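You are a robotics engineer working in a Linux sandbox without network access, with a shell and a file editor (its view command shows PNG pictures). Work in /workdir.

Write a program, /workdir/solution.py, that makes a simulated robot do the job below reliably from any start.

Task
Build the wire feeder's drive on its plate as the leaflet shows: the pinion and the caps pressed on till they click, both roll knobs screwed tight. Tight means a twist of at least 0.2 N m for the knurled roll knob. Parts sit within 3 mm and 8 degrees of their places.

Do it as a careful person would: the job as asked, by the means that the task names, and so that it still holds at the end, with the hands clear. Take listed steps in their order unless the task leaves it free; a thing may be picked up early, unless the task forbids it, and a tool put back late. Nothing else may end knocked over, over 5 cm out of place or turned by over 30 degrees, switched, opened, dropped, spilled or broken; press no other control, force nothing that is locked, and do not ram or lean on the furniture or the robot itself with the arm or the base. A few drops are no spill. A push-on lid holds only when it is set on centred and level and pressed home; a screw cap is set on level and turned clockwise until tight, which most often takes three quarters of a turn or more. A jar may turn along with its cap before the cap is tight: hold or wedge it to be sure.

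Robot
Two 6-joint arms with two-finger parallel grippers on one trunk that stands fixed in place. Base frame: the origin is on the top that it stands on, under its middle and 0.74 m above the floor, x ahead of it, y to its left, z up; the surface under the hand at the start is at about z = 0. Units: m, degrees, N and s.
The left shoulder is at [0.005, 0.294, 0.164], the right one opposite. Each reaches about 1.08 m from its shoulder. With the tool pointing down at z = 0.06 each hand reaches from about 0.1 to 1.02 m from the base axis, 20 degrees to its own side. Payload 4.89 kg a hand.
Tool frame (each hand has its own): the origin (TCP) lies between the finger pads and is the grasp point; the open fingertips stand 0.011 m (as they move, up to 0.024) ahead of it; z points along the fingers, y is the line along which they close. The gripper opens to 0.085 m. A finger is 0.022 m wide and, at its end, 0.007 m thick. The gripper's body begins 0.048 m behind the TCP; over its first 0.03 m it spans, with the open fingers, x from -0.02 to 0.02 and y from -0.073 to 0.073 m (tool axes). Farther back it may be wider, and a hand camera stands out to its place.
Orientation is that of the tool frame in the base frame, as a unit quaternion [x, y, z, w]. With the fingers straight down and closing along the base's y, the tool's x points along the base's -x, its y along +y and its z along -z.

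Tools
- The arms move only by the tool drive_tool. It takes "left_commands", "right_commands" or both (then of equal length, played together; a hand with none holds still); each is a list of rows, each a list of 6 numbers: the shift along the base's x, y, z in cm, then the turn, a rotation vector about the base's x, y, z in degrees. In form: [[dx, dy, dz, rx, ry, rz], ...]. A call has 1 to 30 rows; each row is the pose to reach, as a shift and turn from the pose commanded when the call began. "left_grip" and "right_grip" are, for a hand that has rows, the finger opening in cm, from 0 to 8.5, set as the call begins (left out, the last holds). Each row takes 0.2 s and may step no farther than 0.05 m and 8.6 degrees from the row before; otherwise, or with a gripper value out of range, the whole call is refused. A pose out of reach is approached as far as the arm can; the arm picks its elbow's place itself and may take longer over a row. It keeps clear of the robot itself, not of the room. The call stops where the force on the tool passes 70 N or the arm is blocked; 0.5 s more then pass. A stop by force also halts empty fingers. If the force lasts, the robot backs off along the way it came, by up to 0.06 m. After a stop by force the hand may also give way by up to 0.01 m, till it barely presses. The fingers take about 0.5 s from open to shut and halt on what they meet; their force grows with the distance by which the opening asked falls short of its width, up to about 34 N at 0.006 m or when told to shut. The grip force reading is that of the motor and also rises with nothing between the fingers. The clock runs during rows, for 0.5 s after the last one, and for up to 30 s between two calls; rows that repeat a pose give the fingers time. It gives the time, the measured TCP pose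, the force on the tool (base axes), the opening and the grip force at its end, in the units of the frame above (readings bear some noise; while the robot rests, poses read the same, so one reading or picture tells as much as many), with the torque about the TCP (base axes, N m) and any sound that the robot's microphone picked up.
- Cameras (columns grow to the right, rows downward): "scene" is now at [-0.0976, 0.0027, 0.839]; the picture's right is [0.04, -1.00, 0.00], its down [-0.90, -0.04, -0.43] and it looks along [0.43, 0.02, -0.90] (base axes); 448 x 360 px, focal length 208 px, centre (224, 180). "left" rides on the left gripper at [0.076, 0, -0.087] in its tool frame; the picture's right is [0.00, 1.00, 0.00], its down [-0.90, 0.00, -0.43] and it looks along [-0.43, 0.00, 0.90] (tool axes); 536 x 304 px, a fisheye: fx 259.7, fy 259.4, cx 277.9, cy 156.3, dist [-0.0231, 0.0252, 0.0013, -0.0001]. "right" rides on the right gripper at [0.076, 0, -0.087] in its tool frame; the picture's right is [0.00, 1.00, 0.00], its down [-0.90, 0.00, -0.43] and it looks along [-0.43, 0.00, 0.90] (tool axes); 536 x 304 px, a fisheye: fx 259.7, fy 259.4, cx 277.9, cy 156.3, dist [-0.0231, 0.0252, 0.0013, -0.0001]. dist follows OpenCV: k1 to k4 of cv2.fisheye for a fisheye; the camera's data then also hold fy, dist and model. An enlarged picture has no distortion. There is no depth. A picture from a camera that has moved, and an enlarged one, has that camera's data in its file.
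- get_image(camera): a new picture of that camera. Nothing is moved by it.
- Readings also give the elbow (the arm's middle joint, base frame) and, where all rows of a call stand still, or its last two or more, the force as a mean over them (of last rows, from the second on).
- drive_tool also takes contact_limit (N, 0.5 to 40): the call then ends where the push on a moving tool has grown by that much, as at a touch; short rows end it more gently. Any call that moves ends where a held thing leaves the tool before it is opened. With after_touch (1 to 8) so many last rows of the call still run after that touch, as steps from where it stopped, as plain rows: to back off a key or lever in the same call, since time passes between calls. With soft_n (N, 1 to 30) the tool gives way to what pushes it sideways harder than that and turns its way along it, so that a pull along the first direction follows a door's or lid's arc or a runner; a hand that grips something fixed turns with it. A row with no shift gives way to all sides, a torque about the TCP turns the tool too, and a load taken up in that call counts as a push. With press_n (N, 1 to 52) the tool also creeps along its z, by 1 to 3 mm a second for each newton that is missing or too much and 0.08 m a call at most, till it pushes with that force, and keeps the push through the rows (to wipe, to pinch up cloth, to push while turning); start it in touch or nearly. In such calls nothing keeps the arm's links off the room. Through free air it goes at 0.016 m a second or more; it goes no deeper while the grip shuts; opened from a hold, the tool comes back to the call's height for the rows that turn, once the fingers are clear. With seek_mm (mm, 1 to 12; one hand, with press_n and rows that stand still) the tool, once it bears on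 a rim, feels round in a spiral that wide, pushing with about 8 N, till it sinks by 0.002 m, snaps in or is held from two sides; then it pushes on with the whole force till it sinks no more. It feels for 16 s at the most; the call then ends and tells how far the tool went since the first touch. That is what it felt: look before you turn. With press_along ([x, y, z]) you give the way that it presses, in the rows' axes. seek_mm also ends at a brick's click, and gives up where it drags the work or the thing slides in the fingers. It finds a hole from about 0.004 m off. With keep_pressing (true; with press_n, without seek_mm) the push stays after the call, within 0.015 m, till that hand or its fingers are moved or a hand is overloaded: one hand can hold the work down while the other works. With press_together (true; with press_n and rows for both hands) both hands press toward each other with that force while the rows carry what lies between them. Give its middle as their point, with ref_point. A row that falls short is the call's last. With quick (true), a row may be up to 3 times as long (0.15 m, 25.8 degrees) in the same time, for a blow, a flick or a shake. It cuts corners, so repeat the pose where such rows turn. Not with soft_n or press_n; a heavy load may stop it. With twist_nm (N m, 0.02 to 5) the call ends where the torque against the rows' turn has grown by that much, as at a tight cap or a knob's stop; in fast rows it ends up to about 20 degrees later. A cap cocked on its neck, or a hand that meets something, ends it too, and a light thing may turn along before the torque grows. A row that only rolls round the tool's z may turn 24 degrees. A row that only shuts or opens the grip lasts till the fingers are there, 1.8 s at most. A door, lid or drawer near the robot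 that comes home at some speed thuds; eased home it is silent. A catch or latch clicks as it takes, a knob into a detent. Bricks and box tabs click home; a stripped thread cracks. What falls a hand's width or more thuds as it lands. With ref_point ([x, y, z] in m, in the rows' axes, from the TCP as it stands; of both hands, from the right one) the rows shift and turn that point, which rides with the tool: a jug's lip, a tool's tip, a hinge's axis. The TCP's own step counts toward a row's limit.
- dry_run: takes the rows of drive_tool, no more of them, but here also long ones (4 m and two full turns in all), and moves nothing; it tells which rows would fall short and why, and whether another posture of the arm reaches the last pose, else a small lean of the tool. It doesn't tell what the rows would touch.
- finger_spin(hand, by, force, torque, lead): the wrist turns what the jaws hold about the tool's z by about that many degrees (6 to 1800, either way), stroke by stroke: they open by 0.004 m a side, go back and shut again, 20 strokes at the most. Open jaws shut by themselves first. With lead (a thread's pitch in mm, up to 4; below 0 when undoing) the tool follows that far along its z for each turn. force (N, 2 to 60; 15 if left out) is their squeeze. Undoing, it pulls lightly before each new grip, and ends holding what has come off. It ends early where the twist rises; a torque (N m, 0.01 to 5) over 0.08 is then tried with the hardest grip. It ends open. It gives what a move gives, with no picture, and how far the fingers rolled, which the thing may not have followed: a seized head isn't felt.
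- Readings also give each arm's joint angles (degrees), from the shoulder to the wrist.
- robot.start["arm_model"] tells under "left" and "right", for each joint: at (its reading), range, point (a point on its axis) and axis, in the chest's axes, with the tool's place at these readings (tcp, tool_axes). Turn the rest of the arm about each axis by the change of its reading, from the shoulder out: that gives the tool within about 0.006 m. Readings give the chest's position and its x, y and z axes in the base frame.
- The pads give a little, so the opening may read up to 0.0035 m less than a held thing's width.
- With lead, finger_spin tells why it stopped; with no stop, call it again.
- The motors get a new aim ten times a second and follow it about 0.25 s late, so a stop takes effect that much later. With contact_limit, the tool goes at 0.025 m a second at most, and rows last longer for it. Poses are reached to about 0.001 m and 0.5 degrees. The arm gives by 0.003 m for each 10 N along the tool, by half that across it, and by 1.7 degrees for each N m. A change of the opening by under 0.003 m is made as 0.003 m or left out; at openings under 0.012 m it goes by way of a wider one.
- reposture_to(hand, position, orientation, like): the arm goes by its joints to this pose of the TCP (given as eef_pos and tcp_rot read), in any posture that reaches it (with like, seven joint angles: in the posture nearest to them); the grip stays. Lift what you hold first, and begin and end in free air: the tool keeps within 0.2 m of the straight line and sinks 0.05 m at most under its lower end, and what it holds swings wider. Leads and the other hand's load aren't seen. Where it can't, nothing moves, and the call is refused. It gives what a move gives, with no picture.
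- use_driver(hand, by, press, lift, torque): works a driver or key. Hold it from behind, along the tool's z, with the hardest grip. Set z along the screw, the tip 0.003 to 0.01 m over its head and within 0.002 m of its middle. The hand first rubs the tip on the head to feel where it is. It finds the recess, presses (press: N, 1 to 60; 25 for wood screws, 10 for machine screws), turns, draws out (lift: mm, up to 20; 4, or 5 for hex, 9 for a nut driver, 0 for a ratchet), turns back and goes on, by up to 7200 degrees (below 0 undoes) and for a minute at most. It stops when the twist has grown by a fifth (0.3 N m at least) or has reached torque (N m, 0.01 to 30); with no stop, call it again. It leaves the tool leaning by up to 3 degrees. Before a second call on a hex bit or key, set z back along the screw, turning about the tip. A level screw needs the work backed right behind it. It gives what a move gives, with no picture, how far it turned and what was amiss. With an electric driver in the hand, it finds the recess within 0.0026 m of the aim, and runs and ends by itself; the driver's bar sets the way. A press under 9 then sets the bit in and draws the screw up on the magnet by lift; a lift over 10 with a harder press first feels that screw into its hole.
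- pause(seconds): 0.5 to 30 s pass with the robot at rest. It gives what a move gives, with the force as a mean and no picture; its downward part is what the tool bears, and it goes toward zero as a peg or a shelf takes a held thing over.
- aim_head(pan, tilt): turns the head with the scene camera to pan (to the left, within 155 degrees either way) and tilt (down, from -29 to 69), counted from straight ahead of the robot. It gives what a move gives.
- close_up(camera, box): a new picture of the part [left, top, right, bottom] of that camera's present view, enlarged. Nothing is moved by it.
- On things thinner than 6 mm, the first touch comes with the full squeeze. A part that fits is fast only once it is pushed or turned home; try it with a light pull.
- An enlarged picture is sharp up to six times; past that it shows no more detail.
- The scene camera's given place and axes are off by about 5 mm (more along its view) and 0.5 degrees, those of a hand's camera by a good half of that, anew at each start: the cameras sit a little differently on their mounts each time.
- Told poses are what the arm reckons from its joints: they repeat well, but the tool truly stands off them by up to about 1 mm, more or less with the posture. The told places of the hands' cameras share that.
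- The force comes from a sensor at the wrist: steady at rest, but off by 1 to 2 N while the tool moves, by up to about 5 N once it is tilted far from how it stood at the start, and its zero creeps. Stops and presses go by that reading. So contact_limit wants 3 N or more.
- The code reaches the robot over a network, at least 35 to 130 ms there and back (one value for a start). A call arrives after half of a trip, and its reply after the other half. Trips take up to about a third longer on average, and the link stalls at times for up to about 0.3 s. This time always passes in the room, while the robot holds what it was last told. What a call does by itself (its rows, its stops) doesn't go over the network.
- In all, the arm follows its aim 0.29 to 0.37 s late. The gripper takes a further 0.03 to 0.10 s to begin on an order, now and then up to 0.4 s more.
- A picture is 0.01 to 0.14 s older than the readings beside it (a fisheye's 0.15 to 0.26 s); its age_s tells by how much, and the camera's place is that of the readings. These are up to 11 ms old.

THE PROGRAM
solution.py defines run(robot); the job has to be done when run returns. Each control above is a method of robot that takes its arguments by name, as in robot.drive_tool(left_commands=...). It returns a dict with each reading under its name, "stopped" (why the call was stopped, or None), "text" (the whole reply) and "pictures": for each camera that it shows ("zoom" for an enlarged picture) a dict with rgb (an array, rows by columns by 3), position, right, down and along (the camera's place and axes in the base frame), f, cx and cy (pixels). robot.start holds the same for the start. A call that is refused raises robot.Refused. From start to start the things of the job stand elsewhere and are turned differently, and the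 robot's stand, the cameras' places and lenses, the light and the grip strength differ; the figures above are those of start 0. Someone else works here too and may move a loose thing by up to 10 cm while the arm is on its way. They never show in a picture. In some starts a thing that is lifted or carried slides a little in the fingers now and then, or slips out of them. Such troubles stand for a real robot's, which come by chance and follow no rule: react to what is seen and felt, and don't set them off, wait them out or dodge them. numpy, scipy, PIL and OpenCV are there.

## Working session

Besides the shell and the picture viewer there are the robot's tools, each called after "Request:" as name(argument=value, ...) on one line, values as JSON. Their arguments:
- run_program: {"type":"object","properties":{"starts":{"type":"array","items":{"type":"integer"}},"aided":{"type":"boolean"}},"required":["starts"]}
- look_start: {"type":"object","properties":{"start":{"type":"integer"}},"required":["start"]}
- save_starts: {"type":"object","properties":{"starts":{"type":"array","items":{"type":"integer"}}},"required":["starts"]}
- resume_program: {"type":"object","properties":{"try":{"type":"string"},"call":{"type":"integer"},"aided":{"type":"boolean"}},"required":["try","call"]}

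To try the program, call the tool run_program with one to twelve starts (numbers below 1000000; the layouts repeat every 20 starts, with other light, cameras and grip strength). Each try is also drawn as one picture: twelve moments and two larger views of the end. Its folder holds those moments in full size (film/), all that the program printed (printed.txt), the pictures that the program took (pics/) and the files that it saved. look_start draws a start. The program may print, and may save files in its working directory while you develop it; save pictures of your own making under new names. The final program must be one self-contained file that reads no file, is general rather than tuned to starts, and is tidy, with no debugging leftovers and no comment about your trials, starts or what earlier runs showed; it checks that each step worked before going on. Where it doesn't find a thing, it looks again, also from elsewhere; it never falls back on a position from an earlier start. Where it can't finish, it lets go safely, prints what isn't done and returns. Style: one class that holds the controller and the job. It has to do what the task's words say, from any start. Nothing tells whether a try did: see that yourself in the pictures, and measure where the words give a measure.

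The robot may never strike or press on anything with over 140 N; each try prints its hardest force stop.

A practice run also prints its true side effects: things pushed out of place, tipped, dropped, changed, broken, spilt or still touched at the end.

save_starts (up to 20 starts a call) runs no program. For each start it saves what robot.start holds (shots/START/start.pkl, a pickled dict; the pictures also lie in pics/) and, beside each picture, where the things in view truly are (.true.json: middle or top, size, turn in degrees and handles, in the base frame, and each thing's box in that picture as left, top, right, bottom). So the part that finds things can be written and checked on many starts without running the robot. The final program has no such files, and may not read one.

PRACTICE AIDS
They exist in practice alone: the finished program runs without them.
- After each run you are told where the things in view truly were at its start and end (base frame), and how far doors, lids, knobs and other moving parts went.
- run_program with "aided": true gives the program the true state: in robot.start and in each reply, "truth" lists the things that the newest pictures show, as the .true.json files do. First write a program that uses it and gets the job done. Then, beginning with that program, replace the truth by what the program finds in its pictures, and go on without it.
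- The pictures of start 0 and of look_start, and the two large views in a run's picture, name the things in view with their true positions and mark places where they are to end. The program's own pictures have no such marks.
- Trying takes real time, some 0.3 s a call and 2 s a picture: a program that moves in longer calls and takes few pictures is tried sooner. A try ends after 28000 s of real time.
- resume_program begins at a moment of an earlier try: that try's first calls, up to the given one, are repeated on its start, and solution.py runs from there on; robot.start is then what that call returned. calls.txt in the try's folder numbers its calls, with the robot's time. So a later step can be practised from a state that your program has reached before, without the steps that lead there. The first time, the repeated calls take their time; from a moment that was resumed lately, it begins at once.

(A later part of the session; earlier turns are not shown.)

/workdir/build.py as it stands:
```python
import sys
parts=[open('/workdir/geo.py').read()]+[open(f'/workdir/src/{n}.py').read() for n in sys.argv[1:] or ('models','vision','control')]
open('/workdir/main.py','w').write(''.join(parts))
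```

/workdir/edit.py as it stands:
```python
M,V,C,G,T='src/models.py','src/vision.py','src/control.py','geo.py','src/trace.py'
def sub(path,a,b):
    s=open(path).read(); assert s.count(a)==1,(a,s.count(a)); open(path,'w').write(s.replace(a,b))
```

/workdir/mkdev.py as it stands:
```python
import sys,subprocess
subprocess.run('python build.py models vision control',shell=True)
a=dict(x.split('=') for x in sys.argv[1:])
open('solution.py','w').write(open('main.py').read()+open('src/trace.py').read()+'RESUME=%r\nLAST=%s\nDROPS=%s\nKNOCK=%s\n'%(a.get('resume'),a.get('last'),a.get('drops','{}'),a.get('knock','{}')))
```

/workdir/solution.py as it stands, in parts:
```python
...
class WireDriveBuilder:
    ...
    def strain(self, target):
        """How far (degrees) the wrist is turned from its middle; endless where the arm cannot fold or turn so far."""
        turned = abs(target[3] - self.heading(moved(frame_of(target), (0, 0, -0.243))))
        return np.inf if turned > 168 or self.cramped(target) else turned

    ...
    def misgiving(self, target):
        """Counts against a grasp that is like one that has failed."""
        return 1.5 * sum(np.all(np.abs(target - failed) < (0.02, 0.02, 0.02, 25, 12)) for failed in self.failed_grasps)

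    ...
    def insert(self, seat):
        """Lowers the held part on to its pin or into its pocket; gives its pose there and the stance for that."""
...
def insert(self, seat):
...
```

```bash
cd /workdir && sed -n 800,1220p main.py
```

```text
OPEN = 0.085
TRAVEL_HEIGHT = 0.165
UP = np.array([0, 0, 1.0, 0, 0])
HOVER = 0.045
PICK_GAP, TIGHT_GAP, RELEASE_GAP = 0.010, 0.005, 0.0035
LEAN_LIMITS = (-65, 45)
KNOB_PITCH_MM, KNOB_TWIST = 1.25, 0.3
ATTEMPTS, REFITS = 12, 4
SHOULDER_HEIGHT, UPPER_ARM, FOREARM = 0.164, 0.425, 0.392


def stance(position, yaw, lean=0.0):
    """A tool pose as x, y, z, yaw and lean; lean tips the fingers about their closing line, away from the camera."""
    return np.r_[position, yaw, lean].astype(float)


def frame_of(target):
    return pose(target[:3], turn("z", target[3]) @ turn("y", 180 - target[4]))


def stance_of(tool, near_yaw):
    yaw = np.degrees(np.arctan2(-tool[0, 1], tool[1, 1]))
    return stance(tool[:3, 3], near_yaw + (yaw - near_yaw + 180) % 360 - 180,
                  np.degrees(np.arctan2(-tool[2, 0], -tool[2, 2])))


def lifted(target):
    """The stance, no lower than the empty hand travels."""
    return target + UP * max(0.0, TRAVEL_HEIGHT - target[2])


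def divided(route, step, swing):
    """Stances along the route that lie no more than step (m) and swing (degrees) apart."""
    points = [route[0]]
    for target in route[1:]:
        change = target - points[-1]
        count = int(np.ceil(max(np.linalg.norm(change[:3]) / step, np.hypot(*change[3:]) / swing, 0.1)))
        points += list(np.linspace(points[-1], target, count + 1)[1:])
    return np.array(points)


def righting(up):
    """The lean that brings a held part most nearly upright, given its up in the tool's axes, and the tilt left."""
    wanted = np.degrees(np.arctan2(-up[0], -up[2]))
    lean = np.clip((wanted + 190) % 360 - 190, *LEAN_LIMITS)
    return lean, np.degrees(np.arccos(np.clip(frame_of(stance((0, 0, 0), 0, lean))[2, :3] @ up, -1, 1)))


def check(condition, trouble):
    if not condition:
        raise RuntimeError(trouble)


class WireDriveBuilder:
    """Drives the robot and builds the wire drive."""

    def __init__(self, robot):
        self.robot = robot
        self.state = dict(robot.start)
        self.shoulder = {hand: np.array(robot.start["arm_model"][hand]["point"][0][:2]) for hand in SIDE}
        self.lens = {camera: view_of(picture) for camera, picture in robot.start["pictures"].items()}
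        self.mount = {hand: inverse(self.tool(hand)) @ self.lens[hand].frame for hand in SIDE}
        self.mount_error = {hand: np.zeros(6) for hand in SIDE}
        self.scene_error = pose()
        self.hand = "left"
        self.sounds = []
        self.plate = {}
        self.leaflet = []
        self.loose = []
        self.fitted = []
        self.to_fit = list(SEATS)
        self.held = None
        self.astray = None
        self.lost_at = np.array([0.2, 0])
        self.unseen = np.zeros((0, 3))
        self.eyes = []
        self.hints = []
        self.phantoms = []
        self.failed_grasps = []

    # Controller: every motion is made by the working hand while the other one is parked.

    def call(self, control, **arguments):
        reply = getattr(self.robot, control)(**arguments)
        self.state.update(reply)
        self.sounds.append(str(reply.get("heard") or ""))
        if self.held and self.opening() < 0.65 * self.held.width:
            self.held = None
            raise RuntimeError("it slipped out of the fingers")
        return reply

    def tool(self, hand=None):
        hand = hand or self.hand
        return pose(self.state[hand + "_eef_pos"], Rotation.from_quat(self.state[hand + "_tcp_rot"]).as_matrix())

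    def opening(self):
        return self.state[self.hand + "_gripper_width"]

    def here(self):
        angles = self.state[self.hand + "_joint angles"]
        return stance_of(self.tool(), SIDE[self.hand] * (angles[-1] - angles[0]))

    def heading(self, position):
        """The yaw of the arm's plane, with the wrist at this position."""
        dx, dy = position[:2] - self.shoulder[self.hand]
        return np.degrees(np.arctan2(dy, dx) + SIDE[self.hand] * np.arcsin(min(0.7, 0.134 / np.hypot(dx, dy))))

    def wrist(self, tool):
        """The middles of the three housings of the wrist, from the hand backward."""
        centre = moved(tool, (0, 0, -0.243))
        sideways = turn("z", self.heading(centre))[:, 1]
        inward = centre + 0.1 * unit(np.cross(sideways, tool[:3, 2]))
        return np.array([centre, inward, inward + 0.127 * SIDE[self.hand] * sideways])

    def stance_for(self, tool):
        return stance_of(tool, self.heading(moved(tool, (0, 0, -0.243))))

    def bench(self):
        """How far the bench stands to the side of the robot."""
        return self.plate[self.hand][:3, 3] * (0, 1, 0)

    def cramped(self, target, margin=0.0):
        """Whether the arm folds too tightly at this stance, swings out to the wall, or meets its own hand."""
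        tool, foot = frame_of(target), np.r_[self.shoulder[self.hand], 0]
        centre, inward, _ = self.wrist(tool)
        plane = flat(*foot, self.heading(centre))
        out, _, up = moved(inverse(plane), inward) - (0, 0, SHOULDER_HEIGHT)
        span = np.hypot(out, up)
        rise = np.arctan2(up, out) + np.arccos(min(1, (UPPER_ARM ** 2 + span ** 2 - FOREARM ** 2) / (2 * UPPER_ARM * span)))
        links = [(0, 0, 0), (0, 0, SHOULDER_HEIGHT), (0, -SIDE[self.hand] * 0.138, 0), UPPER_ARM * turn("y", -np.degrees(rise))[:, 0]]
        joints = moved(plane, np.cumsum(links, 0))
        limbs = np.linspace(joints[:-1], joints[1:], 12).reshape(-1, 3)
        return (span < 0.16 + margin or np.linalg.norm((centre - foot)[:2]) < 0.23 + margin or centre[0] < 0.1
                or foot[1] + (joints[3] - joints[2])[1] > self.bench()[1] + 0.6
                or cdist(moved(tool, hand_shape(round(OPEN / MM)).hull[::3]), limbs).min() < 0.096 + margin)

    def strain(self, target):
        """How far (degrees) the wrist is turned from its middle; endless where the arm cannot fold or turn so far."""
        turned = abs(target[3] - self.heading(moved(frame_of(target), (0, 0, -0.243))))
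        return np.inf if turned > 168 or self.cramped(target) else turned

    def room(self, target, opening, obstacles):
        """The clearance that hand and wrist have at this stance."""
        tool = frame_of(target)
        return min(distance(moved(tool, hand_shape(round(opening / MM)).hull), obstacles, 0.008),
                   distance(self.wrist(tool), obstacles, 0.063) - 0.055)

    def raised(self, target):
        """The stance, no lower than hand and load need to pass over the parts, the assembly and the leaflet."""
        tool = frame_of(target)
        points = [moved(tool, hand_shape(round(self.opening() / MM)).hull)]
        points += [self.wrist(tool) + (x, 0, -0.05) for x in (-0.04, 0.04)]
        points += [moved(tool @ self.held.relative, self.held.kind.corners)] if self.held else []
        points = np.vstack(points)
        floor = np.where(over_plate(self.plate[self.hand], points, 0.015), ASSEMBLY_HEIGHT + 0.01, 0.043)
        for _, leaflet in self.leaflet:
            x, y, _ = moved(inverse(leaflet), points).T
            floor = np.maximum(floor, (np.abs(x) < 0.235) * np.minimum(1.71 * (y + 0.015), 0.285))
        return target + UP * max(0.0, np.max(floor - points[:, 2]))

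    def eased(self, target):
        """The stance, as far ahead and inward as arm and hand need to pass the trunk and the wall."""
        ways = (target + (push * ahead, -SIDE[self.hand] * push * inward, 0, 0, 0)
                for push in np.arange(0, 0.3, 0.01) for ahead, inward in ((1, 0), (0.7, 0.7), (0, 1)))
        return next((way for way in ways if not self.cramped(way, 0.012) and self.room(way, OPEN, self.bounds()) > 0.007), target)

    def rows_to(self, targets):
        tool = self.tool()
        turns = Rotation.from_matrix([frame_of(target)[:3, :3] @ tool[:3, :3].T for target in targets])
        return np.hstack([(np.array(targets)[:, :3] - tool[:3, 3]) * 100, turns.as_rotvec(degrees=True)])

    def drive(self, rows, opening=None, **options):
        options[self.hand + "_commands"] = np.round(rows, 4).tolist()
        if opening is not None:
            options[self.hand + "_grip"] = float(np.clip(opening, 0, OPEN) * 100)
        return self.call("drive_tool", **options)

    def move(self, *route, opening=None, step=0.035, **options):
        """Moves through the stances; false if the hand was stopped or fell short."""
        points = list(divided([self.here(), *route], step, 7.5)[1:])
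        while points:
            batch, points = points[:22], points[22:]
            reply = self.drive(self.rows_to(batch + ([] if points else batch[-1:])), opening, **options)
            if reply["stopped"] or np.linalg.norm(self.here()[:3] - batch[-1][:3]) > 0.006:
                return False
        return True

    def travel(self, target, opening=None):
        """Goes to the stance over everything that stands in between."""
        corners = [self.here(), target] if self.held else [self.here(), lifted(self.here()), lifted(target), target]
        line, signs = divided(corners, 0.03, 7), (1, -SIDE[self.hand], 1, 1, 1)
        for cleared in (self.eased, self.raised):
            line += maximum_filter1d([(cleared(way) - way) * signs for way in line], 3, axis=0) * signs
        arrived = self.move(*line, target, opening=opening)
        almost = not self.state["stopped"] and np.linalg.norm(self.here()[:3] - target[:3]) < 0.03
        if not (arrived or almost and self.move(target)):
            self.unfold()
            raise RuntimeError("the hand was held up on its way")

    def unfold(self):
        """Gets the arm out of a tight spot: up, and then by its joints into a plain posture."""
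        self.move(self.here() + UP * max(0.03, 0.28 - self.here()[2]), contact_limit=20)
        self.call("reposture_to", hand=self.hand, position=(self.bench() + (0.36, SIDE[self.hand] * 0.2, 0.33)).tolist(),
                  orientation=[0, 1, 0, 0], like=[30, 0, 0, 90, 90, 90, 30])

    def settle(self, target):
        for _ in range(3):
            error = np.abs(self.here() - target)
            if np.all(error < (0.2 * MM, 0.2 * MM, 0.8 * MM, 0.3, 0.3)):
                break
            self.move(target)

    def feel_down(self, target):
        """Goes down to the stance till something is touched; gives how far above it the hand stopped."""
        self.move(target - UP * MM, step=0.003, contact_limit=6)
        return self.here()[2] - target[2]

    def press(self, force, **options):
        self.drive(np.zeros((8, 6)), press_n=force, press_along=[0, 0, -1], **options)

        self.drive(np.zeros((3, 6)), opening)

    def reaches(self, *targets):
        """Whether the arm can take up these stances in turn, well clear of the leaflet."""
        route = [self.here()]
        for target in targets:
            above = target + UP * HOVER
            if self.cramped(above) or min(self.room(way, OPEN, self.leaflet) for way in (above, lifted(target))) < 0.007:
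                return False
            route += [*map(self.eased, divided([lifted(route[-1]), lifted(target)], 0.2, 45)), above, target]
        rows = self.rows_to(route[1:])
        for before, row in zip(rows[:-1, 3:], rows[1:, 3:]):
            row[:] = min((row + laps * unit(row) for laps in (-360, 0, 360)), key=lambda way: np.linalg.norm(way - before))
        return "every row is in reach" in self.robot.dry_run(**{self.hand + "_commands": rows.tolist()})["text"]

    def park(self):
        place = stance((0.40, SIDE[self.hand] * 0.42, 0.33), 0)
        if np.linalg.norm(self.here()[:3] - place[:3]) > 0.01:
            (self.travel if self.plate else self.move)(place)

    def work_with(self, hand):
        if hand != self.hand:
            self.park()
            self.hand = hand

    def nearer_hand(self, point):
        return min(SIDE, key=lambda hand: np.linalg.norm(point[:2] - self.shoulder[hand]) - 0.1 * (hand == self.hand))

    # Seeing

    def close_up(self, point, size):
        """An enlarged picture from the hand's camera that shows about size (m) round the point."""
        lens, error = self.lens[self.hand], self.mount_error[self.hand]
        camera = nudged(self.tool() @ self.mount[self.hand], error)
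        height, width = lens.rgb.shape[:2]
        half = int(np.clip(lens.focal[0] * np.arctan(size / 2 / np.linalg.norm(point - camera[:3, 3])),
                           width / 12, height / 2))
        u, v = np.clip(pixels(lens, point, camera), half, (width - half, height - half)).astype(int).tolist()
        reply = self.robot.close_up(camera=self.hand, box=[u - half, v - half, u + half, v + half])
        view = view_of(reply["pictures"]["zoom"])
        view.told, view.frame = view.frame, nudged(view.frame, error)
        view.robot = [(hand_shape(round(self.opening() / MM)), self.tool())]
        return view

    def scene_view(self, centre, half_x, half_y):
        """An enlarged picture of a level rectangle from the head's camera."""
        lens = self.lens["scene"]
        size = np.array(lens.rgb.shape[1::-1])
        corners = pixels(lens, [np.add(centre, (x, y, 0)) for x in (-half_x, half_x) for y in (-half_y, half_y)])
        half = min(0.5, np.max(np.ptp(corners, axis=0) / size) / 2) * size
        middle = np.clip((corners.min(0) + corners.max(0)) / 2, half, size - half)
        reply = self.robot.close_up(camera="scene", box=np.r_[middle - half, middle + half].astype(int).tolist())
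        view = view_of(reply["pictures"]["zoom"])
        view.frame = self.scene_error @ view.frame
        for hand, side in SIDE.items():
            arm = flat(*self.shoulder[hand], 0, -side * self.state[hand + "_joint angles"][0])
            view.robot.append((upper_arm_shape(side, moved(inverse(arm), self.state[hand + "_elbow"])[::2] / MM), arm))
        return view

    def facing(self, point, yaw, lean, range_):
        """The stance from which the hand's camera looks straight at the point from that far."""
        camera = frame_of(stance((0, 0, 0), yaw, lean)) @ self.mount[self.hand]
        return stance(point - camera[:3, 2] * range_ - camera[:3, 3], yaw, lean)

    def fitted_bodies(self, but=None):
        return [(seat.kind.body, self.plate[self.hand] @ seat.frame) for seat in self.fitted if seat is not but]

    def assembly(self, but=None):
        return [(PLATE, self.plate[self.hand]), (PLATE_STAND, self.plate[self.hand])] + self.fitted_bodies(but)

    def bounds(self):
        return [(MAST, pose()), (WALL, pose(self.bench()))] + [(ARM_FOOT, flat(*foot, 0)) for foot in self.shoulder.values()]

    def fixtures(self):
        return self.assembly() + self.bounds() + self.leaflet

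    def obstacles(self, but=None):
        return self.fixtures() + [(TABLE, pose())] + [(part.kind.body, part.frame) for part in self.loose if part is not but]

    def find_fixtures(self):
        """Finds the plate and the leaflet, and how the cameras truly sit."""
        for hand in SIDE:
            self.hand = hand
            self.park()
        for tilt, reach, half in ((None, 0.16, 0.3), (64, 0.24, 0.36), (56, 0.3, 0.45)):
            if tilt:
                self.call("aim_head", pan=0, tilt=tilt)
                self.lens["scene"] = view_of(self.robot.get_image(camera="scene")["pictures"]["scene"])
            seen, quality = find_plate(self.scene_view((0.42, 0, 0.08), 0.27, half), reach)
            if quality > 0.35:
                break
        check(quality > 0.35, "the plate was not found")
        self.plate = {hand: seen for hand in SIDE}
        for hand in SIDE:
            self.work_with(hand)
            self.calibrate(self.plate[OTHER[hand]])
        self.park()
        plate = self.plate[self.hand]
        self.scene_error = plate @ inverse(seen)
        self.leaflet = [(LEAFLET_STAND, find_leaflet(self.scene_view(moved(plate, (0, 0.24, 0.05)), 0.2, 0.38), plate))]

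    def calibrate(self, plate):
        """Finds the plate as this arm reckons it and the true seat of its camera, from several sides."""
        views, matches = [], []
        for yaw, lean, range_ in ((0, -22, 0.25), (50, 0, 0.23), (-30, 18, 0.21), (-110, 0, 0.23)):
            self.travel(self.facing(plate[:3, 3], yaw * SIDE[self.hand], lean, range_), OPEN)
            view = self.close_up(plate[:3, 3], 0.22)
            frame, quality = fit_plate(view, plate)
            if quality > 0.42:
                plate = plate if views else flat(*frame[:2, 3], PLATE_HEIGHT, yaw_of(frame))
                views.append(view)
                matches.append(find_edges(view, PLATE, frame, 0.7 * MM))
        check(len(views) > 1, "the hand's camera does not see the plate")

        def residuals(values):
            frame, mount, sways = nudged(plate, values[:6]), values[6:12], values[12:].reshape(-1, 6)
            return np.concatenate([misfit(match, frame, nudged(nudged(view.told, mount), sway))
                                   for match, view, sway in zip(matches, views, sways)])

        spread = np.r_[0.01, 0.01, 0.002, 0.002, 0.002, 0.05, 0.004, 0.004, 0.008, [0.008] * 3,
                       ([0.0002] * 3 + [0.0004] * 3) * len(views)]
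        values, weights = np.zeros(len(spread)), np.concatenate([match.weight for match in matches])
        for noise in (3, 1, 0.3, 0.15):
            values = solve(residuals, weights, values, spread, noise * MM)
        self.plate[self.hand], self.mount_error[self.hand] = nudged(plate, values[:6]), values[6:12]

    def observe(self, view):
        """Brings the list of loose parts up to date with a view; gives the view with its guesses at the part that is astray."""
        view, assembly = coarser(view, landing(view, view.centre, 0), 0.8 * MM), self.assembly()
        view.in_sight = bench_pixels(view, self.bench()) & ~grown(silhouette(view, self.bounds() + self.leaflet), 1)
        view.bench = view.in_sight & ~grown(silhouette(view, assembly), 1)
        if view.bench.sum() < 500:
            return None
        view.labels, view.outlines = colour_labels(view), outline_masks(view, assembly)
        upright = list(spot_standing(view, self.fixtures()))
        fallen = list(spot_fallen(view, assembly, self.astray)) if self.astray else []
        view.guesses = sorted((part for part in upright + fallen if part.kind is self.astray), key=lambda part: -part.score)
        for part in view.guesses:
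            part.score -= 0.12 * sum(close_to(part, point, 0.02) for point in self.phantoms)
        for part in fallen:
            part.score -= 0.1
        likely = [part for part in upright + fallen if part.score > (0.23 if part.kind is self.astray else 0.42)]
        likely = distinct(sorted(likely, key=lambda part: -part.score), view.frame[:3, 3])
        found = [part for part in likely if part.score > 0.42]
        self.hints += likely[len(found):]
        uncovered = view.bench & ~silhouette(view, [(part.kind.body, part.frame) for part in found if not standing(part)])
        hidden_parts = [part for part in self.loose
                        if shown(view, view.bench if part.kind is self.astray else uncovered, part.kind, part.frame) < 0.97]
        self.loose = distinct(sorted(found + hidden_parts, key=lambda part: -part.score - 0.2 * any(part is new for new in found)))
        self.unseen = self.unseen[~on_mask(view, ~grown(~view.bench, 22), self.unseen)]
        return view

    def look_at(self, point, along=(0, 0, 0)):
        """Looks round a point with the nearer hand's camera, from a fresh side from which little of it is hidden."""
        self.work_with(self.nearer_hand(point))
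        point = np.r_[point[:2], (PLATE_HEIGHT + 0.02) * over_plate(self.plate[self.hand], point, -0.004)]
        patch = point + np.vstack([ring((0, 0, 2), radius, count=12) for radius in (20, 40)]) * MM
        outward = np.degrees(np.arctan2(*(point[:2] - self.shoulder[self.hand])[::-1]))
        fixtures, choices = self.fixtures(), []
        for yaw, lean in product(range(-160, 161, 40), (12, 0, -12, -28, -45)):
            target = self.facing(point, outward + yaw, lean, 0.29)
            if np.isfinite(self.strain(target)):
                eye = (frame_of(target) @ self.mount[self.hand])[:3, 3]
                stale = sum(np.exp(-np.sum((eye - earlier) ** 2) / 0.09 ** 2) for earlier in self.eyes[-3:])
                cost = hidden(patch, eye, fixtures).mean() + 0.4 * stale - abs(unit(eye - point) @ along)
                choices.append((cost + abs(yaw) / 2000 + abs(lean + 12) / 1000, target, eye))
        for _, target, eye in sorted(choices, key=lambda choice: choice[0])[:25]:
            if self.room(target, OPEN, fixtures) > 0.007 and self.reaches(target):
                self.eyes.append(eye)
                self.travel(target, OPEN)
                return self.observe(self.close_up(point, 0.28))
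        return None

    def survey(self, enough):
        """Looks over the bench from the head, then with the hands where that is hidden, till enough is found."""
        spots, fixtures = np.mgrid[0.04:0.67:0.02, -0.56:0.57:0.02, 0:1].reshape(3, -1).T + self.bench(), self.fixtures()
        tiles = np.mgrid[0.22:0.5:0.25, -0.42:0.5:0.28, 0:1].reshape(3, -1).T + self.bench()
        self.unseen = spots = spots[[distance([spot + (0, 0, 0.01)], fixtures) > 0.012 for spot in spots]]
        self.park()
        for tile in sorted(tiles, key=lambda tile: np.linalg.norm(tile[:2] - self.lost_at)):
            if not enough():
                self.observe(self.scene_view(tile, 0.15, 0.17))
        for _ in range(2):
            for x in (-0.05, 0.05):
                if self.astray and not enough():
                    self.look_at(moved(self.plate[self.hand], (x, 0, 0)))
            for _ in range(4):
                if self.hints and not enough():
                    self.examine(middle_of(max(self.hints, key=lambda hint: hint.score)))
            for _ in range(16):
                if len(self.unseen) and not enough():
                    gaps = np.linalg.norm(self.unseen[:, None] - self.unseen, axis=2)
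                    best = np.argmax(np.sum(gaps < 0.09, 1) / (0.3 + np.linalg.norm(self.unseen[:, :2] - self.lost_at, axis=1)) ** 2)
                    spot, self.unseen = self.unseen[best], self.unseen[gaps[best] > 0.05]
                    self.look_at(spot)
            self.unseen = spots

    def known(self, part_kind):
        return [part for part in self.loose if part.kind is part_kind]
```

```bash
cd /workdir && sed -n 1220,1630p main.py
```

```text
    def accounted_for(self, part_kind):
        return len(self.known(part_kind)) >= sum(seat.kind is part_kind for seat in self.to_fit)

    def forget(self, part):
        self.loose = [other for other in self.loose if other is not part]

    def examine(self, point):
        """Looks from two sides for the part that is astray; gives it as it lies, or None if it is not near the point."""
        views, obstacles = [self.look_at(point), self.look_at(point)], self.fixtures() + [(TABLE, pose())]
        poses = [triangulate(pair, guess, obstacles) for pair in ([views, views[::-1]] if all(views) else [])
                 for guess in [guess for guess in pair[0].guesses if close_to(guess, point, 0.035)][:6]]
        part = max((found for found in poses if found.score > 0.35), key=lambda found: found.score, default=None)
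        if part and part.kind is CENTRE:
            self.tell_up(part)
        self.loose = [other for other in self.loose if not (other.kind is self.astray and close_to(other, point, 0.035))]
        self.hints = [hint for hint in self.hints if not close_to(hint, point, 0.035)]
        if part is None:
            self.phantoms.append(point)
        else:
            part.frame = flat(*part.frame[:2, 3], 0, yaw_of(part.frame)) if standing(part) else part.frame
            self.loose = distinct([part] + self.loose)
        return part

    def tell_up(self, guide):
        """Only the bore in its end faces shows which way up the square centre guide lies."""
        contrasts = np.zeros(len(QUARTER_TURNS))
        for way in guide.frame @ QUARTER_TURNS:
            if contrasts.max() < 0.25 and self.look_at(middle_of(guide), way[:3, 0]):
                view = self.close_up(middle_of(guide), 0.08)
                frame, _ = locate(view, CENTRE, guide.frame, 0.004, (2, 2, 0.5, 2, 2, 2))
                contrasts += [bore_contrast(view, turned) for turned in frame @ QUARTER_TURNS]
        guide.frame = guide.frame @ QUARTER_TURNS[contrasts.argmax()]

    def confirm(self, part_kind, point):
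        """Looks for a standing part where it was last seen; gives it, or None if it is not there any more."""
        for _ in range(2):
            view = self.look_at(point)
            part = min(self.known(part_kind), key=lambda part: np.linalg.norm(middle_of(part) - point), default=None)
            if view and part and close_to(part, point, 0.12):
                return part
        return None

    def find(self, part_kind):
        """The part of this kind that is to be taken next, freshly seen from near."""
        for _ in range(10):
            if not (self.accounted_for(part_kind) if self.astray else self.known(part_kind)):
                self.astray = part_kind
                self.survey(lambda: self.accounted_for(part_kind))
            if not self.known(part_kind):
                break
            point = middle_of(min(self.known(part_kind), key=lambda part: np.linalg.norm(middle_of(part) - self.here()[:3])
                                  if standing(part) else -part.score))
            if part := self.examine(point) if self.astray else self.confirm(part_kind, point):
                return part
        raise LookupError(f"no {part_kind.name} is to be seen")

    # Planning

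    def clearance(self, grasp, part):
        """The room that the hand has on its way down to a grasp and while it shuts."""
        others, least = self.obstacles(but=part), np.inf
        everything, opening = others + [(part.kind.body, part.frame)], grasp.hold.width + grasp.gap
        for height, width, obstacles in ((0, opening, everything), (0, grasp.hold.width, [(TABLE, pose())]),
                                         (0.012, opening, everything), (HOVER, OPEN, others)):
            if least > -MM:
                least = min(least, self.room(grasp.stance + UP * height, width, obstacles))
        return least

    def upright_grasps(self, part):
        """The ways to take a standing part from straight above, best first."""
        grasps = []
        for rank, hold in enumerate(part.kind.grips):
            point = moved(part.frame, hold.tips) + (0, 0, tip_reach(hold.width))
            for yaw in range(0, 360, 10) if hold.closing is None else yaw_of(part.frame) + hold.closing + np.array([-90, 90]):
                target = self.stance_for(frame_of(stance(point, yaw)))
                grasp = Record(hold=hold, stance=target, gap=PICK_GAP, relative=inverse(frame_of(target)) @ part.frame)
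                if np.isfinite(self.strain(target)) and (clear := self.clearance(grasp, part)) > MM:
                    grasp.merit = min(clear / MM, 4) - 2 * rank - self.strain(target) / 100 - self.misgiving(target)
                    grasps.append(grasp)
        return sorted(grasps, key=lambda grasp: -grasp.merit)

    def any_grasps(self, part):
        """The ways to take a part however it lies; those by which it can be set upright have the most merit."""
        up = part.frame[:3, 2]
        for rank, hold in enumerate(part.kind.grips):
            line = up if hold.closing is None else part.frame[:3, :3] @ turn("z", hold.closing)[:, 0]
            for yaw in np.degrees(np.arctan2(line[1], line[0])) + np.arange(0, 360, 10):
                skew = np.degrees(np.arcsin(min(1, abs(line @ turn("z", yaw)[:, 1]))))
                skew = skew if hold.closing is None else 90 - skew
                for lean in (0, 15, -15, 28, -28, 37, -40, 45, -50, -60) if skew < 25 else ():
                    tool = frame_of(stance(moved(part.frame, hold.centre), yaw, lean)) @ pose((0, 0, -tip_reach(hold.width)))
                    target, (final_lean, tilt) = self.stance_for(tool), righting(up @ tool[:3, :3])
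                    merit = -(rank + skew / 8 + tilt / 8 + 4 * (tilt > 12) + (lean ** 2 + final_lean ** 2) / 1800
                              + self.strain(target) / 100 + self.misgiving(target))
                    for aside, depth in product((0, 6, -6), (8, 5, 2.5, -3, -7)) if np.isfinite(merit) else ():
                        place = moved(tool, (aside * MM, 0, depth * MM))
                        pinched = place + tool[:3, 2] * (tip_reach(hold.width) - 0.004)
                        if depth > 0 or hold.closing is not None and distance([pinched], [(part.kind.body, part.frame)]) < 0:
                            for gap in (PICK_GAP, TIGHT_GAP):
                                yield Record(hold=hold, gap=gap, stance=np.r_[place, target[3:]],
                                             merit=merit + depth / 5 - 8 * (depth < 0) - abs(aside) / 6 - (gap < PICK_GAP))

    def misgiving(self, target):
        """Counts against a grasp that is like one that has failed."""
        return 1.5 * sum(np.all(np.abs(target - failed) < (0.02, 0.02, 0.02, 25, 12)) for failed in self.failed_grasps)

    def placings(self, grasp, goals, obstacles):
        """The ways to bring a part, held by this grasp, to one of the goal poses, best first."""
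        ways = []
        for goal in goals:
            target = self.stance_for(goal @ inverse(grasp.relative))
            if np.isfinite(self.strain(target)):
                clear = self.room(target, grasp.hold.width + RELEASE_GAP, obstacles)
                ways.append(Record(goal=goal, stance=target, clear=clear, merit=2 * min(clear / MM, 3) - self.strain(target) / 100))
        return sorted(ways, key=lambda way: -way.merit)

    def seatings(self, grasp, seat):
        goals = spun(self.plate[self.hand] @ seat.frame, np.arange(0, 360, seat.kind.symmetry or 2))
        return self.placings(grasp, goals, self.fixtures())

    def plan_fitting(self, part, seat):
        """An upright grasp that also suits the seat; None if there is none."""
        grasps = self.upright_grasps(part) if standing(part) else []
        plans = [(grasp, way) for grasp in (grasps if part.kind.symmetry else grasps[:3])
                 for way in self.seatings(grasp, seat)[:2] if way.clear > -0.3 * MM]
        return next((grasp for grasp, way in sorted(plans, key=lambda plan: -plan[0].merit - plan[1].merit)[:6]
                     if self.reaches(grasp.stance, way.stance)), None)

    def plan_moving(self, part):
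        """The best grasp, leaning if need be, by which a part can be put in a better place; None if there is none."""
        best, out_of_reach = None, set()
        for grasp in sorted(self.any_grasps(part), key=lambda grasp: -grasp.merit):
            attitude = tuple(grasp.stance[3:])
            if best and grasp.merit < best.merit:
                break
            if attitude not in out_of_reach and (clear := self.clearance(grasp, part)) > -MM:
                grasp.merit -= 0.4 * max(0.0, 4 - clear / MM) + 4 * max(0.0, 1.5 - clear / MM)
                if best is None or grasp.merit > best.merit:
                    if self.reaches(grasp.stance):
                        best = grasp
                    else:
                        out_of_reach.add(attitude)
        return best

    def spare_place(self):
        """How to set the held part down, as upright as may be, on a clear patch of the bench well within reach."""
        held, obstacles = self.held, self.obstacles()
        things = [body for body in obstacles if body[0] is not TABLE]
        foot = np.r_[self.shoulder[self.hand], 0]
        spots = [moved(flat(*foot, -SIDE[self.hand] * angle), (radius, 0, 0))
                 for radius in np.arange(0.3, 0.51, 0.02) for angle in range(-12, 80, 4)]
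        spots.sort(key=lambda spot: 0.03 * np.linalg.norm(spot - self.here()[:3]) - 0.25 * min(0.4, np.linalg.norm(spot - foot))
                   - distance([spot + (0, 0, 0.008)], things, 0.08))
        for share, spot in product((1, 0.8, 0.5), spots[:12]):
            tool = frame_of(stance((0, 0, 0), 0, share * righting(held.relative[:3, 2])[0]))
            frame = tool @ held.relative
            lowest = min(moved(frame, held.kind.corners)[:, 2].min(), moved(tool, hand_shape(round(self.opening() / MM)).hull)[:, 2].min())
            goal = pose(spot - np.r_[moved(frame, held.kind.middle)[:2], lowest]) @ frame
            for way in self.placings(held, spun(goal, np.arange(0, 360, 20), held.kind.middle), obstacles)[:3]:
                if way.clear > 0 and self.reaches(way.stance):
                    return way
        raise RuntimeError("there is no room to set it down")

    # The job

    def pick(self, part, grasp):
        part_kind, hold, upright = part.kind, grasp.hold, standing(part)
        self.travel(grasp.stance + UP * HOVER, OPEN)
        view = self.close_up(middle_of(part), 2 * part_kind.radius + 0.04)
        frame, quality = locate(view, part_kind, part.frame, 0.009, (3, 3, 0.3, 0, 0, 4) if upright else (3, 3, 0.5, 3, 3, 4),
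                                self.fixtures(), pose(middle_of(part)))
        self.forget(part)
        self.eyes.clear()
        self.failed_grasps.append(grasp.stance)
        check(quality > 0.35, "it is no longer where it was seen")
        turned = yaw_of(frame @ inverse(part.frame)) if part_kind.symmetry else 0
        target = grasp.stance + np.r_[moved(frame, hold.centre) - moved(part.frame, hold.centre), turned, 0]
        self.move(target + UP * 0.034, opening=hold.width + grasp.gap)
        check(self.feel_down(target + UP * MM) < 2 * MM, "something is in the fingers' way")
        self.set_grip(0)
        if abs(self.opening() - hold.width) > (0.005 if upright else 0.6 * hold.width):
            self.release()
            raise RuntimeError("it is not in the fingers")
        self.held = Record(kind=part_kind, hold=hold, width=self.opening(), quality=0.0, relative=inverse(self.tool()) @ frame)
        if not self.move(self.here() + UP * HOVER, **({} if upright else {"contact_limit": 15})):
            self.release()
            raise RuntimeError("it is caught on something")
        self.failed_grasps.pop()
        self.hints, self.phantoms = [], []

    def release(self, gap=RELEASE_GAP):
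        self.held = None
        self.set_grip(self.opening() + gap)
        self.move(self.here() + UP * HOVER)

    def set_aside(self):
        """Sets the held part down on a clear patch of the bench."""
        way = self.spare_place()
        self.travel(self.raised(way.stance))
        self.feel_down(way.stance - UP * 0.005)
        self.loose.append(Record(kind=self.held.kind, frame=way.goal, score=0.0))
        self.release(PICK_GAP)

    def put_down(self):
        """Sets what is still held down where the hand is."""
        if self.held:
            self.feel_down(self.here() * (1 - UP))
            self.release()

    def let_go(self):
        """Leaves the hand empty and clear."""
        if self.held:
            self.move(self.raised(self.here()), contact_limit=15)
            self.set_aside()
        self.set_grip(self.opening() + RELEASE_GAP)
        self.move(self.raised(self.here()))

    def fetch(self, seat):
        """Takes a part for the seat, first setting it up in the open if it cannot be taken the right way."""
        for _ in range(6):
            part = self.find(seat.kind)
            self.work_with(self.nearer_hand(middle_of(part)))
            if grasp := self.plan_fitting(part, seat):
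                return self.pick(part, grasp)
            if not (grasp := self.plan_moving(part)):
                self.work_with(OTHER[self.hand])
                grasp = self.plan_moving(part)
            self.forget(part)
            check(grasp, "the fingers cannot get at it")
            self.pick(part, grasp)
            self.set_aside()
        raise RuntimeError("it could not be taken in a grip that suits its place")

    def aim(self, goal):
        """Sees the held part and the plate in one picture; gives the stance that has the part at the goal."""
        held, tool = self.held, self.tool()
        basis = tool @ pose(moved(held.relative, held.hold.centre))
        frame, play = tool @ held.relative, 2.5
        if held.hold.closing is not None:
            askew = (yaw_of(frame) - self.here()[3] + 45) % 90 - 45
            frame, play = spun(frame, [-askew], held.hold.centre)[0], 0.2
        view = self.close_up(moved(frame, held.kind.middle), 0.1)
        frame, quality = locate(view, held.kind, frame, 0.009, (0.15, 1, 3, 0.3, 0.7, play), (), basis, tool[:3, 1:3].T)
        check(quality > max(0.35, 0.7 * held.quality), "it has shifted in the fingers")
        sunk, sight = (tool @ held.relative - frame)[2, 3], basis[:3, 3] - view.frame[:3, 3]
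        if sunk < 2.8 * MM:
            # Along the line of sight the picture tells little: short of a plain slide, the part has kept its height.
            frame = pose(sight * sunk / sight[2]) @ frame
        held.relative, held.quality = inverse(tool) @ frame, quality
        if not held.kind.symmetry:
            goal = flat(*goal[:3, 3], yaw_of(frame))
        return stance_of(self.plate_shift(view, held.kind, frame) @ goal @ inverse(held.relative), self.here()[3])

    def plate_shift(self, view, part_kind, frame):
        """What takes the plate from where the arm reckons it to where a view shows it, past a part with this pose."""
        plate = self.plate[self.hand]
        seen, _ = fit([view], PLATE, plate, (0.7, 0.7, 0.4, 0.05, 0.05, 0.15), (1.2, 0.8, 0.6),
                      [(part_kind.body, frame)] + self.fitted_bodies())
        return seen @ inverse(plate)

    def insert(self, seat):
        """Lowers the held part on to its pin or into its pocket; gives its pose there and the stance for that."""
        ways = self.seatings(self.held, seat)
        way = next((way for way in ways[:6] if way.clear > -1.5 * MM and self.reaches(way.stance)), None)
        check(way, "its place cannot be reached in this grip")
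        home, above = way.stance, UP * (seat.entry + 0.006)
        slack = {None: 2.0, "press": 4.0, "screw": 9.5}[seat.kind.fastening] * MM
        self.travel(self.raised(home + above))
        for feeling in ({}, {"seek_mm": 3}, {"seek_mm": 5}):
            self.move(home + above + UP * 0.004, contact_limit=6)
            home = self.aim(way.goal)
            self.settle(home + above)
            high, before = self.feel_down(home), np.inf
            while slack < high < before - MM:
                self.press(10, **feeling)
                high, before, feeling = self.here()[2] - home[2], high, {}
            if high <= slack:
                return way.goal, home
            self.move(self.here() + UP * (above[2] - high))
        raise RuntimeError("it does not go on to its place")

    def clicked(self):
        return any("snap" in sound or "click" in sound for sound in self.sounds)

    def push(self, seat, force):
        """Pushes a part down with the shut fingertips."""
        top = moved(self.plate[self.hand] @ seat.frame, (0, 0, seat.kind.corners[:, 2].max()))
        target = stance(top + (0, 0, tip_reach(0)), self.here()[3])
        self.travel(target + UP * (seat.entry + 0.01), 0)
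        self.feel_down(target - UP * 0.003)
        self.press(force)
        self.move(self.here() + UP * 0.02)

    def press_on(self, seat):
        self.press(30)
        self.release()
        for force in (40, 50):
            if not self.clicked():
                self.push(seat, force)
        check(self.clicked(), "it did not click")

    def screw_on(self, home):
        self.press(5)
        self.held = None
        for _ in range(5):
            reply = self.call("finger_spin", hand=self.hand, by=720, force=20, torque=KNOB_TWIST, lead=KNOB_PITCH_MM)
            tight = "twist" in (reply["stopped"] or "")
            if tight:
                break
            if self.here()[2] < home[2]:
                self.move(self.here() + UP * (home[2] - self.here()[2]))
        self.move(self.here() + UP * HOVER)
        check(tight, "it did not get tight")

    def seated(self, seat, goal):
        """Looks whether a part sits at the goal."""
        view = self.close_up(moved(goal, seat.kind.middle), 2 * seat.kind.radius + 0.06)
        shift = self.plate_shift(view, seat.kind, goal)
        others = [(body, shift @ frame) for body, frame in self.assembly(but=seat)]
        spread, axes = (0.5, 0.5, 2, 1, 1, 1 if seat.kind.symmetry else 4), np.array([view.frame[:3, 0], UP[:3]])
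        frame, quality = locate(view, seat.kind, shift @ goal, 0, spread, others, axes=axes)
        return quality > 0.5 and np.linalg.norm((frame - shift @ goal)[:3, 3]) < 2.8 * MM

    def feel_seated(self, hold, home):
        """Takes hold of a part at its seat once more and bears down on it."""
        self.travel(home + UP * HOVER, hold.width + RELEASE_GAP)
        there = self.feel_down(home + UP * MM) < 2 * MM
        if there:
            self.set_grip(0)
            there = abs(self.opening() - hold.width) < 0.002
        if there:
            self.press(15)
            there = self.here()[2] - home[2] < 0.003
        self.release()
        check(there, "it does not sit at its place")

    def install(self, seat):
        self.fetch(seat)
        hold = self.held.hold
        self.sounds.clear()
        goal, home = self.insert(seat)
        if seat.kind.fastening == "press":
            self.press_on(seat)
        elif seat.kind.fastening == "screw":
            self.screw_on(home)
        else:
            self.release()
        self.move(lifted(self.here()), opening=OPEN)
        if not self.seated(seat, goal):
            self.feel_seated(hold, home)
        self.to_fit.remove(seat)
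        self.fitted.append(seat)

    def inspect(self):
        """Looks at the parts that only sit in a pocket; one that has been knocked out is to be fitted anew."""
        self.astray, intact = None, True
        for seat in [seat for seat in self.fitted if seat.kind in POCKETED]:
            place = moved(self.plate[self.hand], seat.frame[:3, 3])
            if not any(self.look_at(place) and self.seated(seat, self.plate[self.hand] @ seat.frame) for _ in range(3)):
                print(f"{seat.name}: it has left its pocket")
                self.fitted.remove(seat)
                self.to_fit.insert(0, seat)
                intact = False
        return intact

    def recover(self, part_kind):
        """After a step that went wrong: empties the hand, and looks for the part if it has gone astray."""
        place = moved(self.tool(), (0, 0, 0.02))
        self.let_go()
        if not self.accounted_for(part_kind):
            self.astray, self.lost_at = part_kind, place[:2]
            self.look_at(place)

    def complete(self, seat):
        """Fits a part, trying again after whatever goes wrong; then looks whether that has done any harm."""
        if self.astray is not seat.kind:
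            self.astray = None
        for attempt in range(ATTEMPTS):
            try:
                if attempt:
                    self.recover(seat.kind)
                if seat in self.to_fit:
                    self.install(seat)
                if attempt or not self.to_fit:
                    self.inspect()
                return
            except (RuntimeError, self.robot.Refused) as trouble:
                print(f"{seat.name}: {trouble}")
            except LookupError:
                if self.inspect():
                    raise
        raise LookupError(f"the {seat.name} could not be fitted")

    def build(self):
        try:
            self.find_fixtures()
            self.survey(lambda: all(self.accounted_for(part_kind) for part_kind in KINDS))
            for _ in range(len(SEATS) + REFITS):
                if self.to_fit:
                    self.complete(self.to_fit[0])
        except (LookupError, RuntimeError, self.robot.Refused) as trouble:
            print(f"Stopped: {trouble}")
        for step in (self.let_go, self.put_down, self.park) if self.held else (self.park,):
            with suppress(RuntimeError, self.robot.Refused):
                step()
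        print("Not done: " + ", ".join(seat.name for seat in self.to_fit) if self.to_fit else "The wire drive is built.")


def run(robot):
    WireDriveBuilder(robot).build()
```

```bash
cd /workdir && cat > tmp/e.py <<'EOF'
import sys; sys.path.insert(0,'/workdir')
from edit import *
sub(C, "if skew < 25 else ():", "if skew < 45 else ():")
sub(C, """                    merit = -(rank + skew / 8 + tilt / 8 + 4 * (tilt > 12) + (lean ** 2 + final_lean ** 2) / 1800
                              + self.strain(target) / 100 + self.misgiving(target))""",
"""                    merit = -(rank + skew / 8 + 10 * (skew > 25) + tilt / 8 + 4 * (tilt > 12)
                              + (lean ** 2 + final_lean ** 2) / 1800 + self.strain(target) / 100 + self.misgiving(target))""")
EOF
python tmp/e.py && python build.py && cp -r src old/v6 && cp geo.py old/v6/ && python mkdev.py && python -c "import ast;ast.parse(open('solution.py').read())" && tail -130 solution.py; cat tmp/nook.py
```

```text
# ---- development trace
import os, pickle, time, sys, traceback
T0 = time.time(); B = []; COUNT = [0]; TRUTH = [[]]
NAMES = {PINION.name: 'motor pinion', GEAR.name: 'roll gear', INLET.name: 'inlet wire guide', CENTRE.name: 'centre wire guide',
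         OUTLET.name: 'outlet wire guide', FEED_ROLL.name: 'grooved feed roll', PRESSURE_ROLL.name: 'plain pressure roll', KNOB.name: 'knurled roll knob'}
LOG = open('log.txt', 'w', buffering=1)
def log(*a):
    print('%6.1f %5d' % (B[0].state['time_s'], time.time() - T0), *a, file=LOG)
def r1(v, k=1000): return (np.array(v) * k).round(1).tolist()
def overlay(view, items, tag):
    im = np.ascontiguousarray(view.rgb[..., ::-1]).copy()
    for body, frame, others, text in items:
        for u, v in pixels(view, moved(frame, body.points[contour(view, body, frame, others)])):
            cv2.circle(im, (int(round(u * 8)), int(round(v * 8))), 7, (0, 0, 255), -1, cv2.LINE_AA, 3)
        if text: cv2.putText(im, text, tuple(int(x) for x in np.clip(pixels(view, frame[:3, 3]), -999, 9999)), 0, 0.5, (255, 0, 255))
    COUNT[0] += 1; cv2.imwrite('o%03d_%s.jpg' % (COUNT[0], tag), im, [1, 80]); return COUNT[0]
def keep(view, n, **more):
    b = B[0]
    pickle.dump(dict(view=Record(frame=view.frame, focal=view.focal, centre=view.centre, lens=None, rgb=cv2.imencode('.png', view.rgb)[1], robot=view.robot, cache={}),
                     tool=b.tool(), opening=b.opening(), plate=b.plate[b.hand], hand=b.hand, fitted=len(b.fitted), leaflet=b.leaflet and b.leaflet[0][1], truth=TRUTH[0], **more), open('v%03d.pkl' % n, 'wb'))
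def tilt_of(f): return round(float(np.degrees(np.arccos(np.clip(f[2, 2], -1, 1)))), 1)
def against(k, frame):
    m = moved(frame, k.middle); ts = [t for t in TRUTH[0] if t['name'] == NAMES.get(k.name, k.name)]
    t = min(ts, key=lambda t: np.linalg.norm(t['centre'] - m), default=None)
    return t and (r1(t['centre'] - m), t['tilt'], k.symmetry and round((t['yaw'] - yaw_of(frame) + 180) % 360 - 180, 1))
def ptext(p): return p and (p.kind.name, r1(middle_of(p)), 'tilt', tilt_of(p.frame), 'score', round(float(p.score), 2), 'truth', against(p.kind, p.frame))
_locate = locate
def locate(view, k, frame, reach, spread, others=(), *a, **kw):
    out, q = _locate(view, k, frame, reach, spread, others, *a, **kw)
    tag = sys._getframe(1).f_code.co_name
    n = overlay(view, [(k.looks[-1], out, others, '')], tag)
    keep(view, n, kind=k.name, start=frame, out=out)
    log('    locate', tag, 'o%d' % n, 'q %.2f' % q, 'shift', r1(out[:3, 3] - frame[:3, 3]), 'yaw %.1f' % yaw_of(out @ inverse(frame)), 'tilt', tilt_of(out), 'truth', against(k, out))
    return out, q
def traced(name, show):
    inner = getattr(WireDriveBuilder, name)
    def outer(self, *a, **k):
        t = time.process_time()
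        try: out = inner(self, *a, **k)
        except Exception as e:
            log('  !!', name, type(e).__name__, e); raise
        text = show(self, out, *a, **k)
        if text is not None: log(' ', name, text, *(['cpu %.1f' % (time.process_time() - t)] if time.process_time() - t > 1.5 else []))
        return out
    setattr(WireDriveBuilder, name, outer)
def show_call(s, out, control, **k):
    st = (out.get('stopped') or ''); st = '' if 'changed by as much' in st else st
    if st or out.get('heard') or control == 'finger_spin' or 'press_n' in k:
        return control, k.get('press_n'), st[:150], out.get('heard'), out.get('fingers rolled'), r1(s.here()[:3]), s.state[s.hand + '_ft_force'], s.opening()
def show_observe(s, out, view):
    items = [(p.kind.body, p.frame, (), '%s %.2f' % (p.kind.name[:6], p.score)) for p in s.loose if inside(view, pixels(view, p.frame[:3, 3]))]
    n = overlay(view, items, 'observe'); keep(view, n, astray=s.astray and s.astray.name)
    bad = [ptext(p) for p in s.loose if inside(view, pixels(view, p.frame[:3, 3])) and p.kind is not PIVOT_CAP and
           (not (t := against(p.kind, p.frame)) or np.linalg.norm(t[0]) > 8 or t[2] and abs(t[2]) % (p.kind.symmetry - 10) > 10)]
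    return 'o%d' % n, len(s.loose), 'guesses', [round(float(g.score), 2) for g in (out.guesses if out else [])[:4]], *(['ODD', bad] if bad else [])
def sx(t): return r1(t[:3]) + r1(t[3:], 1)
for name, show in dict(call=show_call, observe=show_observe,
        calibrate=lambda s, o, p: (s.hand, r1(s.plate[s.hand][:3, 3]), round(yaw_of(s.plate[s.hand]), 2), r1(s.mount_error[s.hand][:3])),
        find_fixtures=lambda s, o: ('leaflet', r1(s.leaflet[0][1][:3, 3]), round(yaw_of(s.leaflet[0][1]), 1)),
        survey=lambda s, o, *a: (len(s.loose), [k.name for k in KINDS if not s.accounted_for(k)]),
        look_at=lambda s, o, p, *a: (s.hand, r1(p), sx(s.here()), o is not None),
        tell_up=lambda s, o, p: ptext(p), examine=lambda s, o, *a: ptext(o) or 'none', confirm=lambda s, o, *a: None if o else 'none', find=lambda s, o, k: ptext(o), recover=lambda s, o, k: '',
        plan_fitting=lambda s, o, p, seat: o and (sx(o.stance), round(o.merit, 1), o.hold.width) or 'none',
        plan_moving=lambda s, o, p: o and (sx(o.stance), round(o.merit, 1), o.hold.width, o.gap) or 'none',
        spare_place=lambda s, o: (sx(o.stance), tilt_of(o.goal)),
        pick=lambda s, o, p, g: s.opening(), set_aside=lambda s, o: sx(s.here()),
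        feel_down=lambda s, o, t: (r1(o), s.opening()), aim=lambda s, o, g: (sx(o), r1(s.room(o, s.held.hold.width + RELEASE_GAP, s.fixtures()))),
        insert=lambda s, o, *a: None, inspect=lambda s, o: o, seated=lambda s, o, *a: o, feel_seated=lambda s, o, *a: 'ok', push=lambda s, o, *a: '', let_go=lambda s, o: '', travel=lambda s, o, *a: None,
        reaches=lambda s, o, *a: None if o else ('NO', [sx(t) for t in a])).items():
    traced(name, show)
_complete = WireDriveBuilder.complete
def complete(self, seat):
    n = [i for i, x in enumerate(SEATS) if x is seat][0]
    if LAST is not None and n >= LAST: raise LookupError('practice limit')
    self.call('pause', seconds=0.5)
    log('SEAT', n, seat.name)
    pickle.dump(dict(hand=self.hand, plate=self.plate, mount_error=self.mount_error, mount=self.mount, scene_error=self.scene_error, shoulder=self.shoulder, lens=self.lens,
                     leaflet=self.leaflet[0][1], loose=[(p.kind.name, p.frame, p.score) for p in self.loose], n=n), open('seat%02d.pkl' % n, 'wb'))
    if n in KNOCK:
        # practice of the inspection: the program itself takes a fitted part out and drops it
        victim = SEATS[KNOCK.pop(n)]; fitted = self.fitted; self.fitted = [x for x in fitted if x is not victim]
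        part = Record(kind=victim.kind, frame=self.plate[self.hand] @ victim.frame); grasps = self.upright_grasps(part)
        if grasps:
            g = grasps[0]; self.travel(g.stance + UP * HOVER, g.hold.width + RELEASE_GAP); self.move(g.stance); self.set_grip(0)
            rng = np.random.default_rng(int(abs(self.plate['left'][0, 3]) * 1e7) + n)
            self.move(g.stance + UP * 0.03); self.move(g.stance + (*rng.uniform(-0.02, 0.02, 2), 0.03, rng.uniform(-25, 25), 0)); self.set_grip(OPEN); self.move(lifted(self.here()))
            log('STAGED KNOCK', victim.name)
        self.fitted = fitted; self.inspect(); return
    try: _complete(self, seat)
    except LookupError as e:
        if not DROPS: raise
        log('GAVE UP', seat.name, e); print('gave up', seat.name); self.let_go(); self.to_fit.remove(seat)
WireDriveBuilder.complete = complete
_insert = WireDriveBuilder.insert; STAGED = set()
def insert(self, seat):
    # practice of the recovery: the program itself opens the fingers on the way
    n = SEATS.index(seat)
    if n in DROPS and n not in STAGED:
        STAGED.add(n); rng = np.random.default_rng(int(abs(self.plate['left'][0, 3]) * 1e7) + n)
        ways = self.seatings(self.held, seat); a, b = self.here(), self.raised(ways[0].stance + UP * (seat.entry + 0.006))
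        share = rng.uniform(*DROPS[n]); way = self.raised(self.eased(a + (b - a) * share))
        self.travel(way); log('STAGED DROP', seat.name, round(share, 2), sx(way))
        held, self.held = self.held, None
        self.drive([[0, 0, 0, 0, 0, 0]] * 4, self.opening() + 0.012); self.set_grip(0); self.held = held; self.set_grip(0)
    return _insert(self, seat)
WireDriveBuilder.insert = insert
def run(robot):
    close_up = robot.close_up
    def wrapped(**k):
        r = close_up(**k); TRUTH[0] = r.get('truth') or []; return r
    robot.close_up = wrapped
    if RESUME:
        now = dict(robot.start); robot.start = pickle.load(open('/workdir/shots/0/start.pkl', 'rb'))
    if DROPS: globals()['ATTEMPTS'] = 5
    b = WireDriveBuilder(robot); B.append(b)
    if RESUME:
        d = pickle.load(open(RESUME, 'rb')); b.state.update(now); n = d.pop('n'); b.fitted = SEATS[:n]; b.to_fit = SEATS[n:]; b.leaflet = [(LEAFLET_STAND, d.pop('leaflet'))]
        b.loose = [Record(kind=[k for k in KINDS if k.name == n][0], frame=f, score=sc) for n, f, sc in d.pop('loose')]
        b.__dict__.update(d); b.find_fixtures = lambda: None
        survey = b.survey
        def once(e): b.survey = survey
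        b.survey = once
    try: b.build()
    except Exception: log(traceback.format_exc()); raise
    log('END')
RESUME=None
LAST=None
DROPS={}
KNOCK={}
from lib import *
for run,n,k in (('runs/029_start122',149,CENTRE),('runs/029_start111',125,CENTRE),('runs/022_start17',113,FEED_ROLL)):
    v,d=kept(run,n); f=Fake(d)
    if k is CENTRE: f.fitted=[s for s in SEATS[:14] if s.kind is not CENTRE]; fr=d['out']
    else:
        c=f.observe(v); t=np.array((0.311,0.056,0.088)); fr=min(c.guesses,key=lambda g:np.linalg.norm(np.cross(middle_of(g)-t,unit(middle_of(g)-c.frame[:3,3])))//0.008-g.score).frame
        fr=pose(t-moved(fr,k.middle))@fr; f.fitted=[s for s in f.fitted if s.kind is not INLET]
    f.reaches=lambda *a:True; f.loose=[]
    for f.hand in SIDE:
        t=time.time(); g=f.plan_moving(Record(kind=k,frame=fr)); print(run,f.hand,g and ((g.stance*(1000,1000,1000,1,1)).round(),round(g.merit,1),g.hold.width),round(time.time()-t,1))
```

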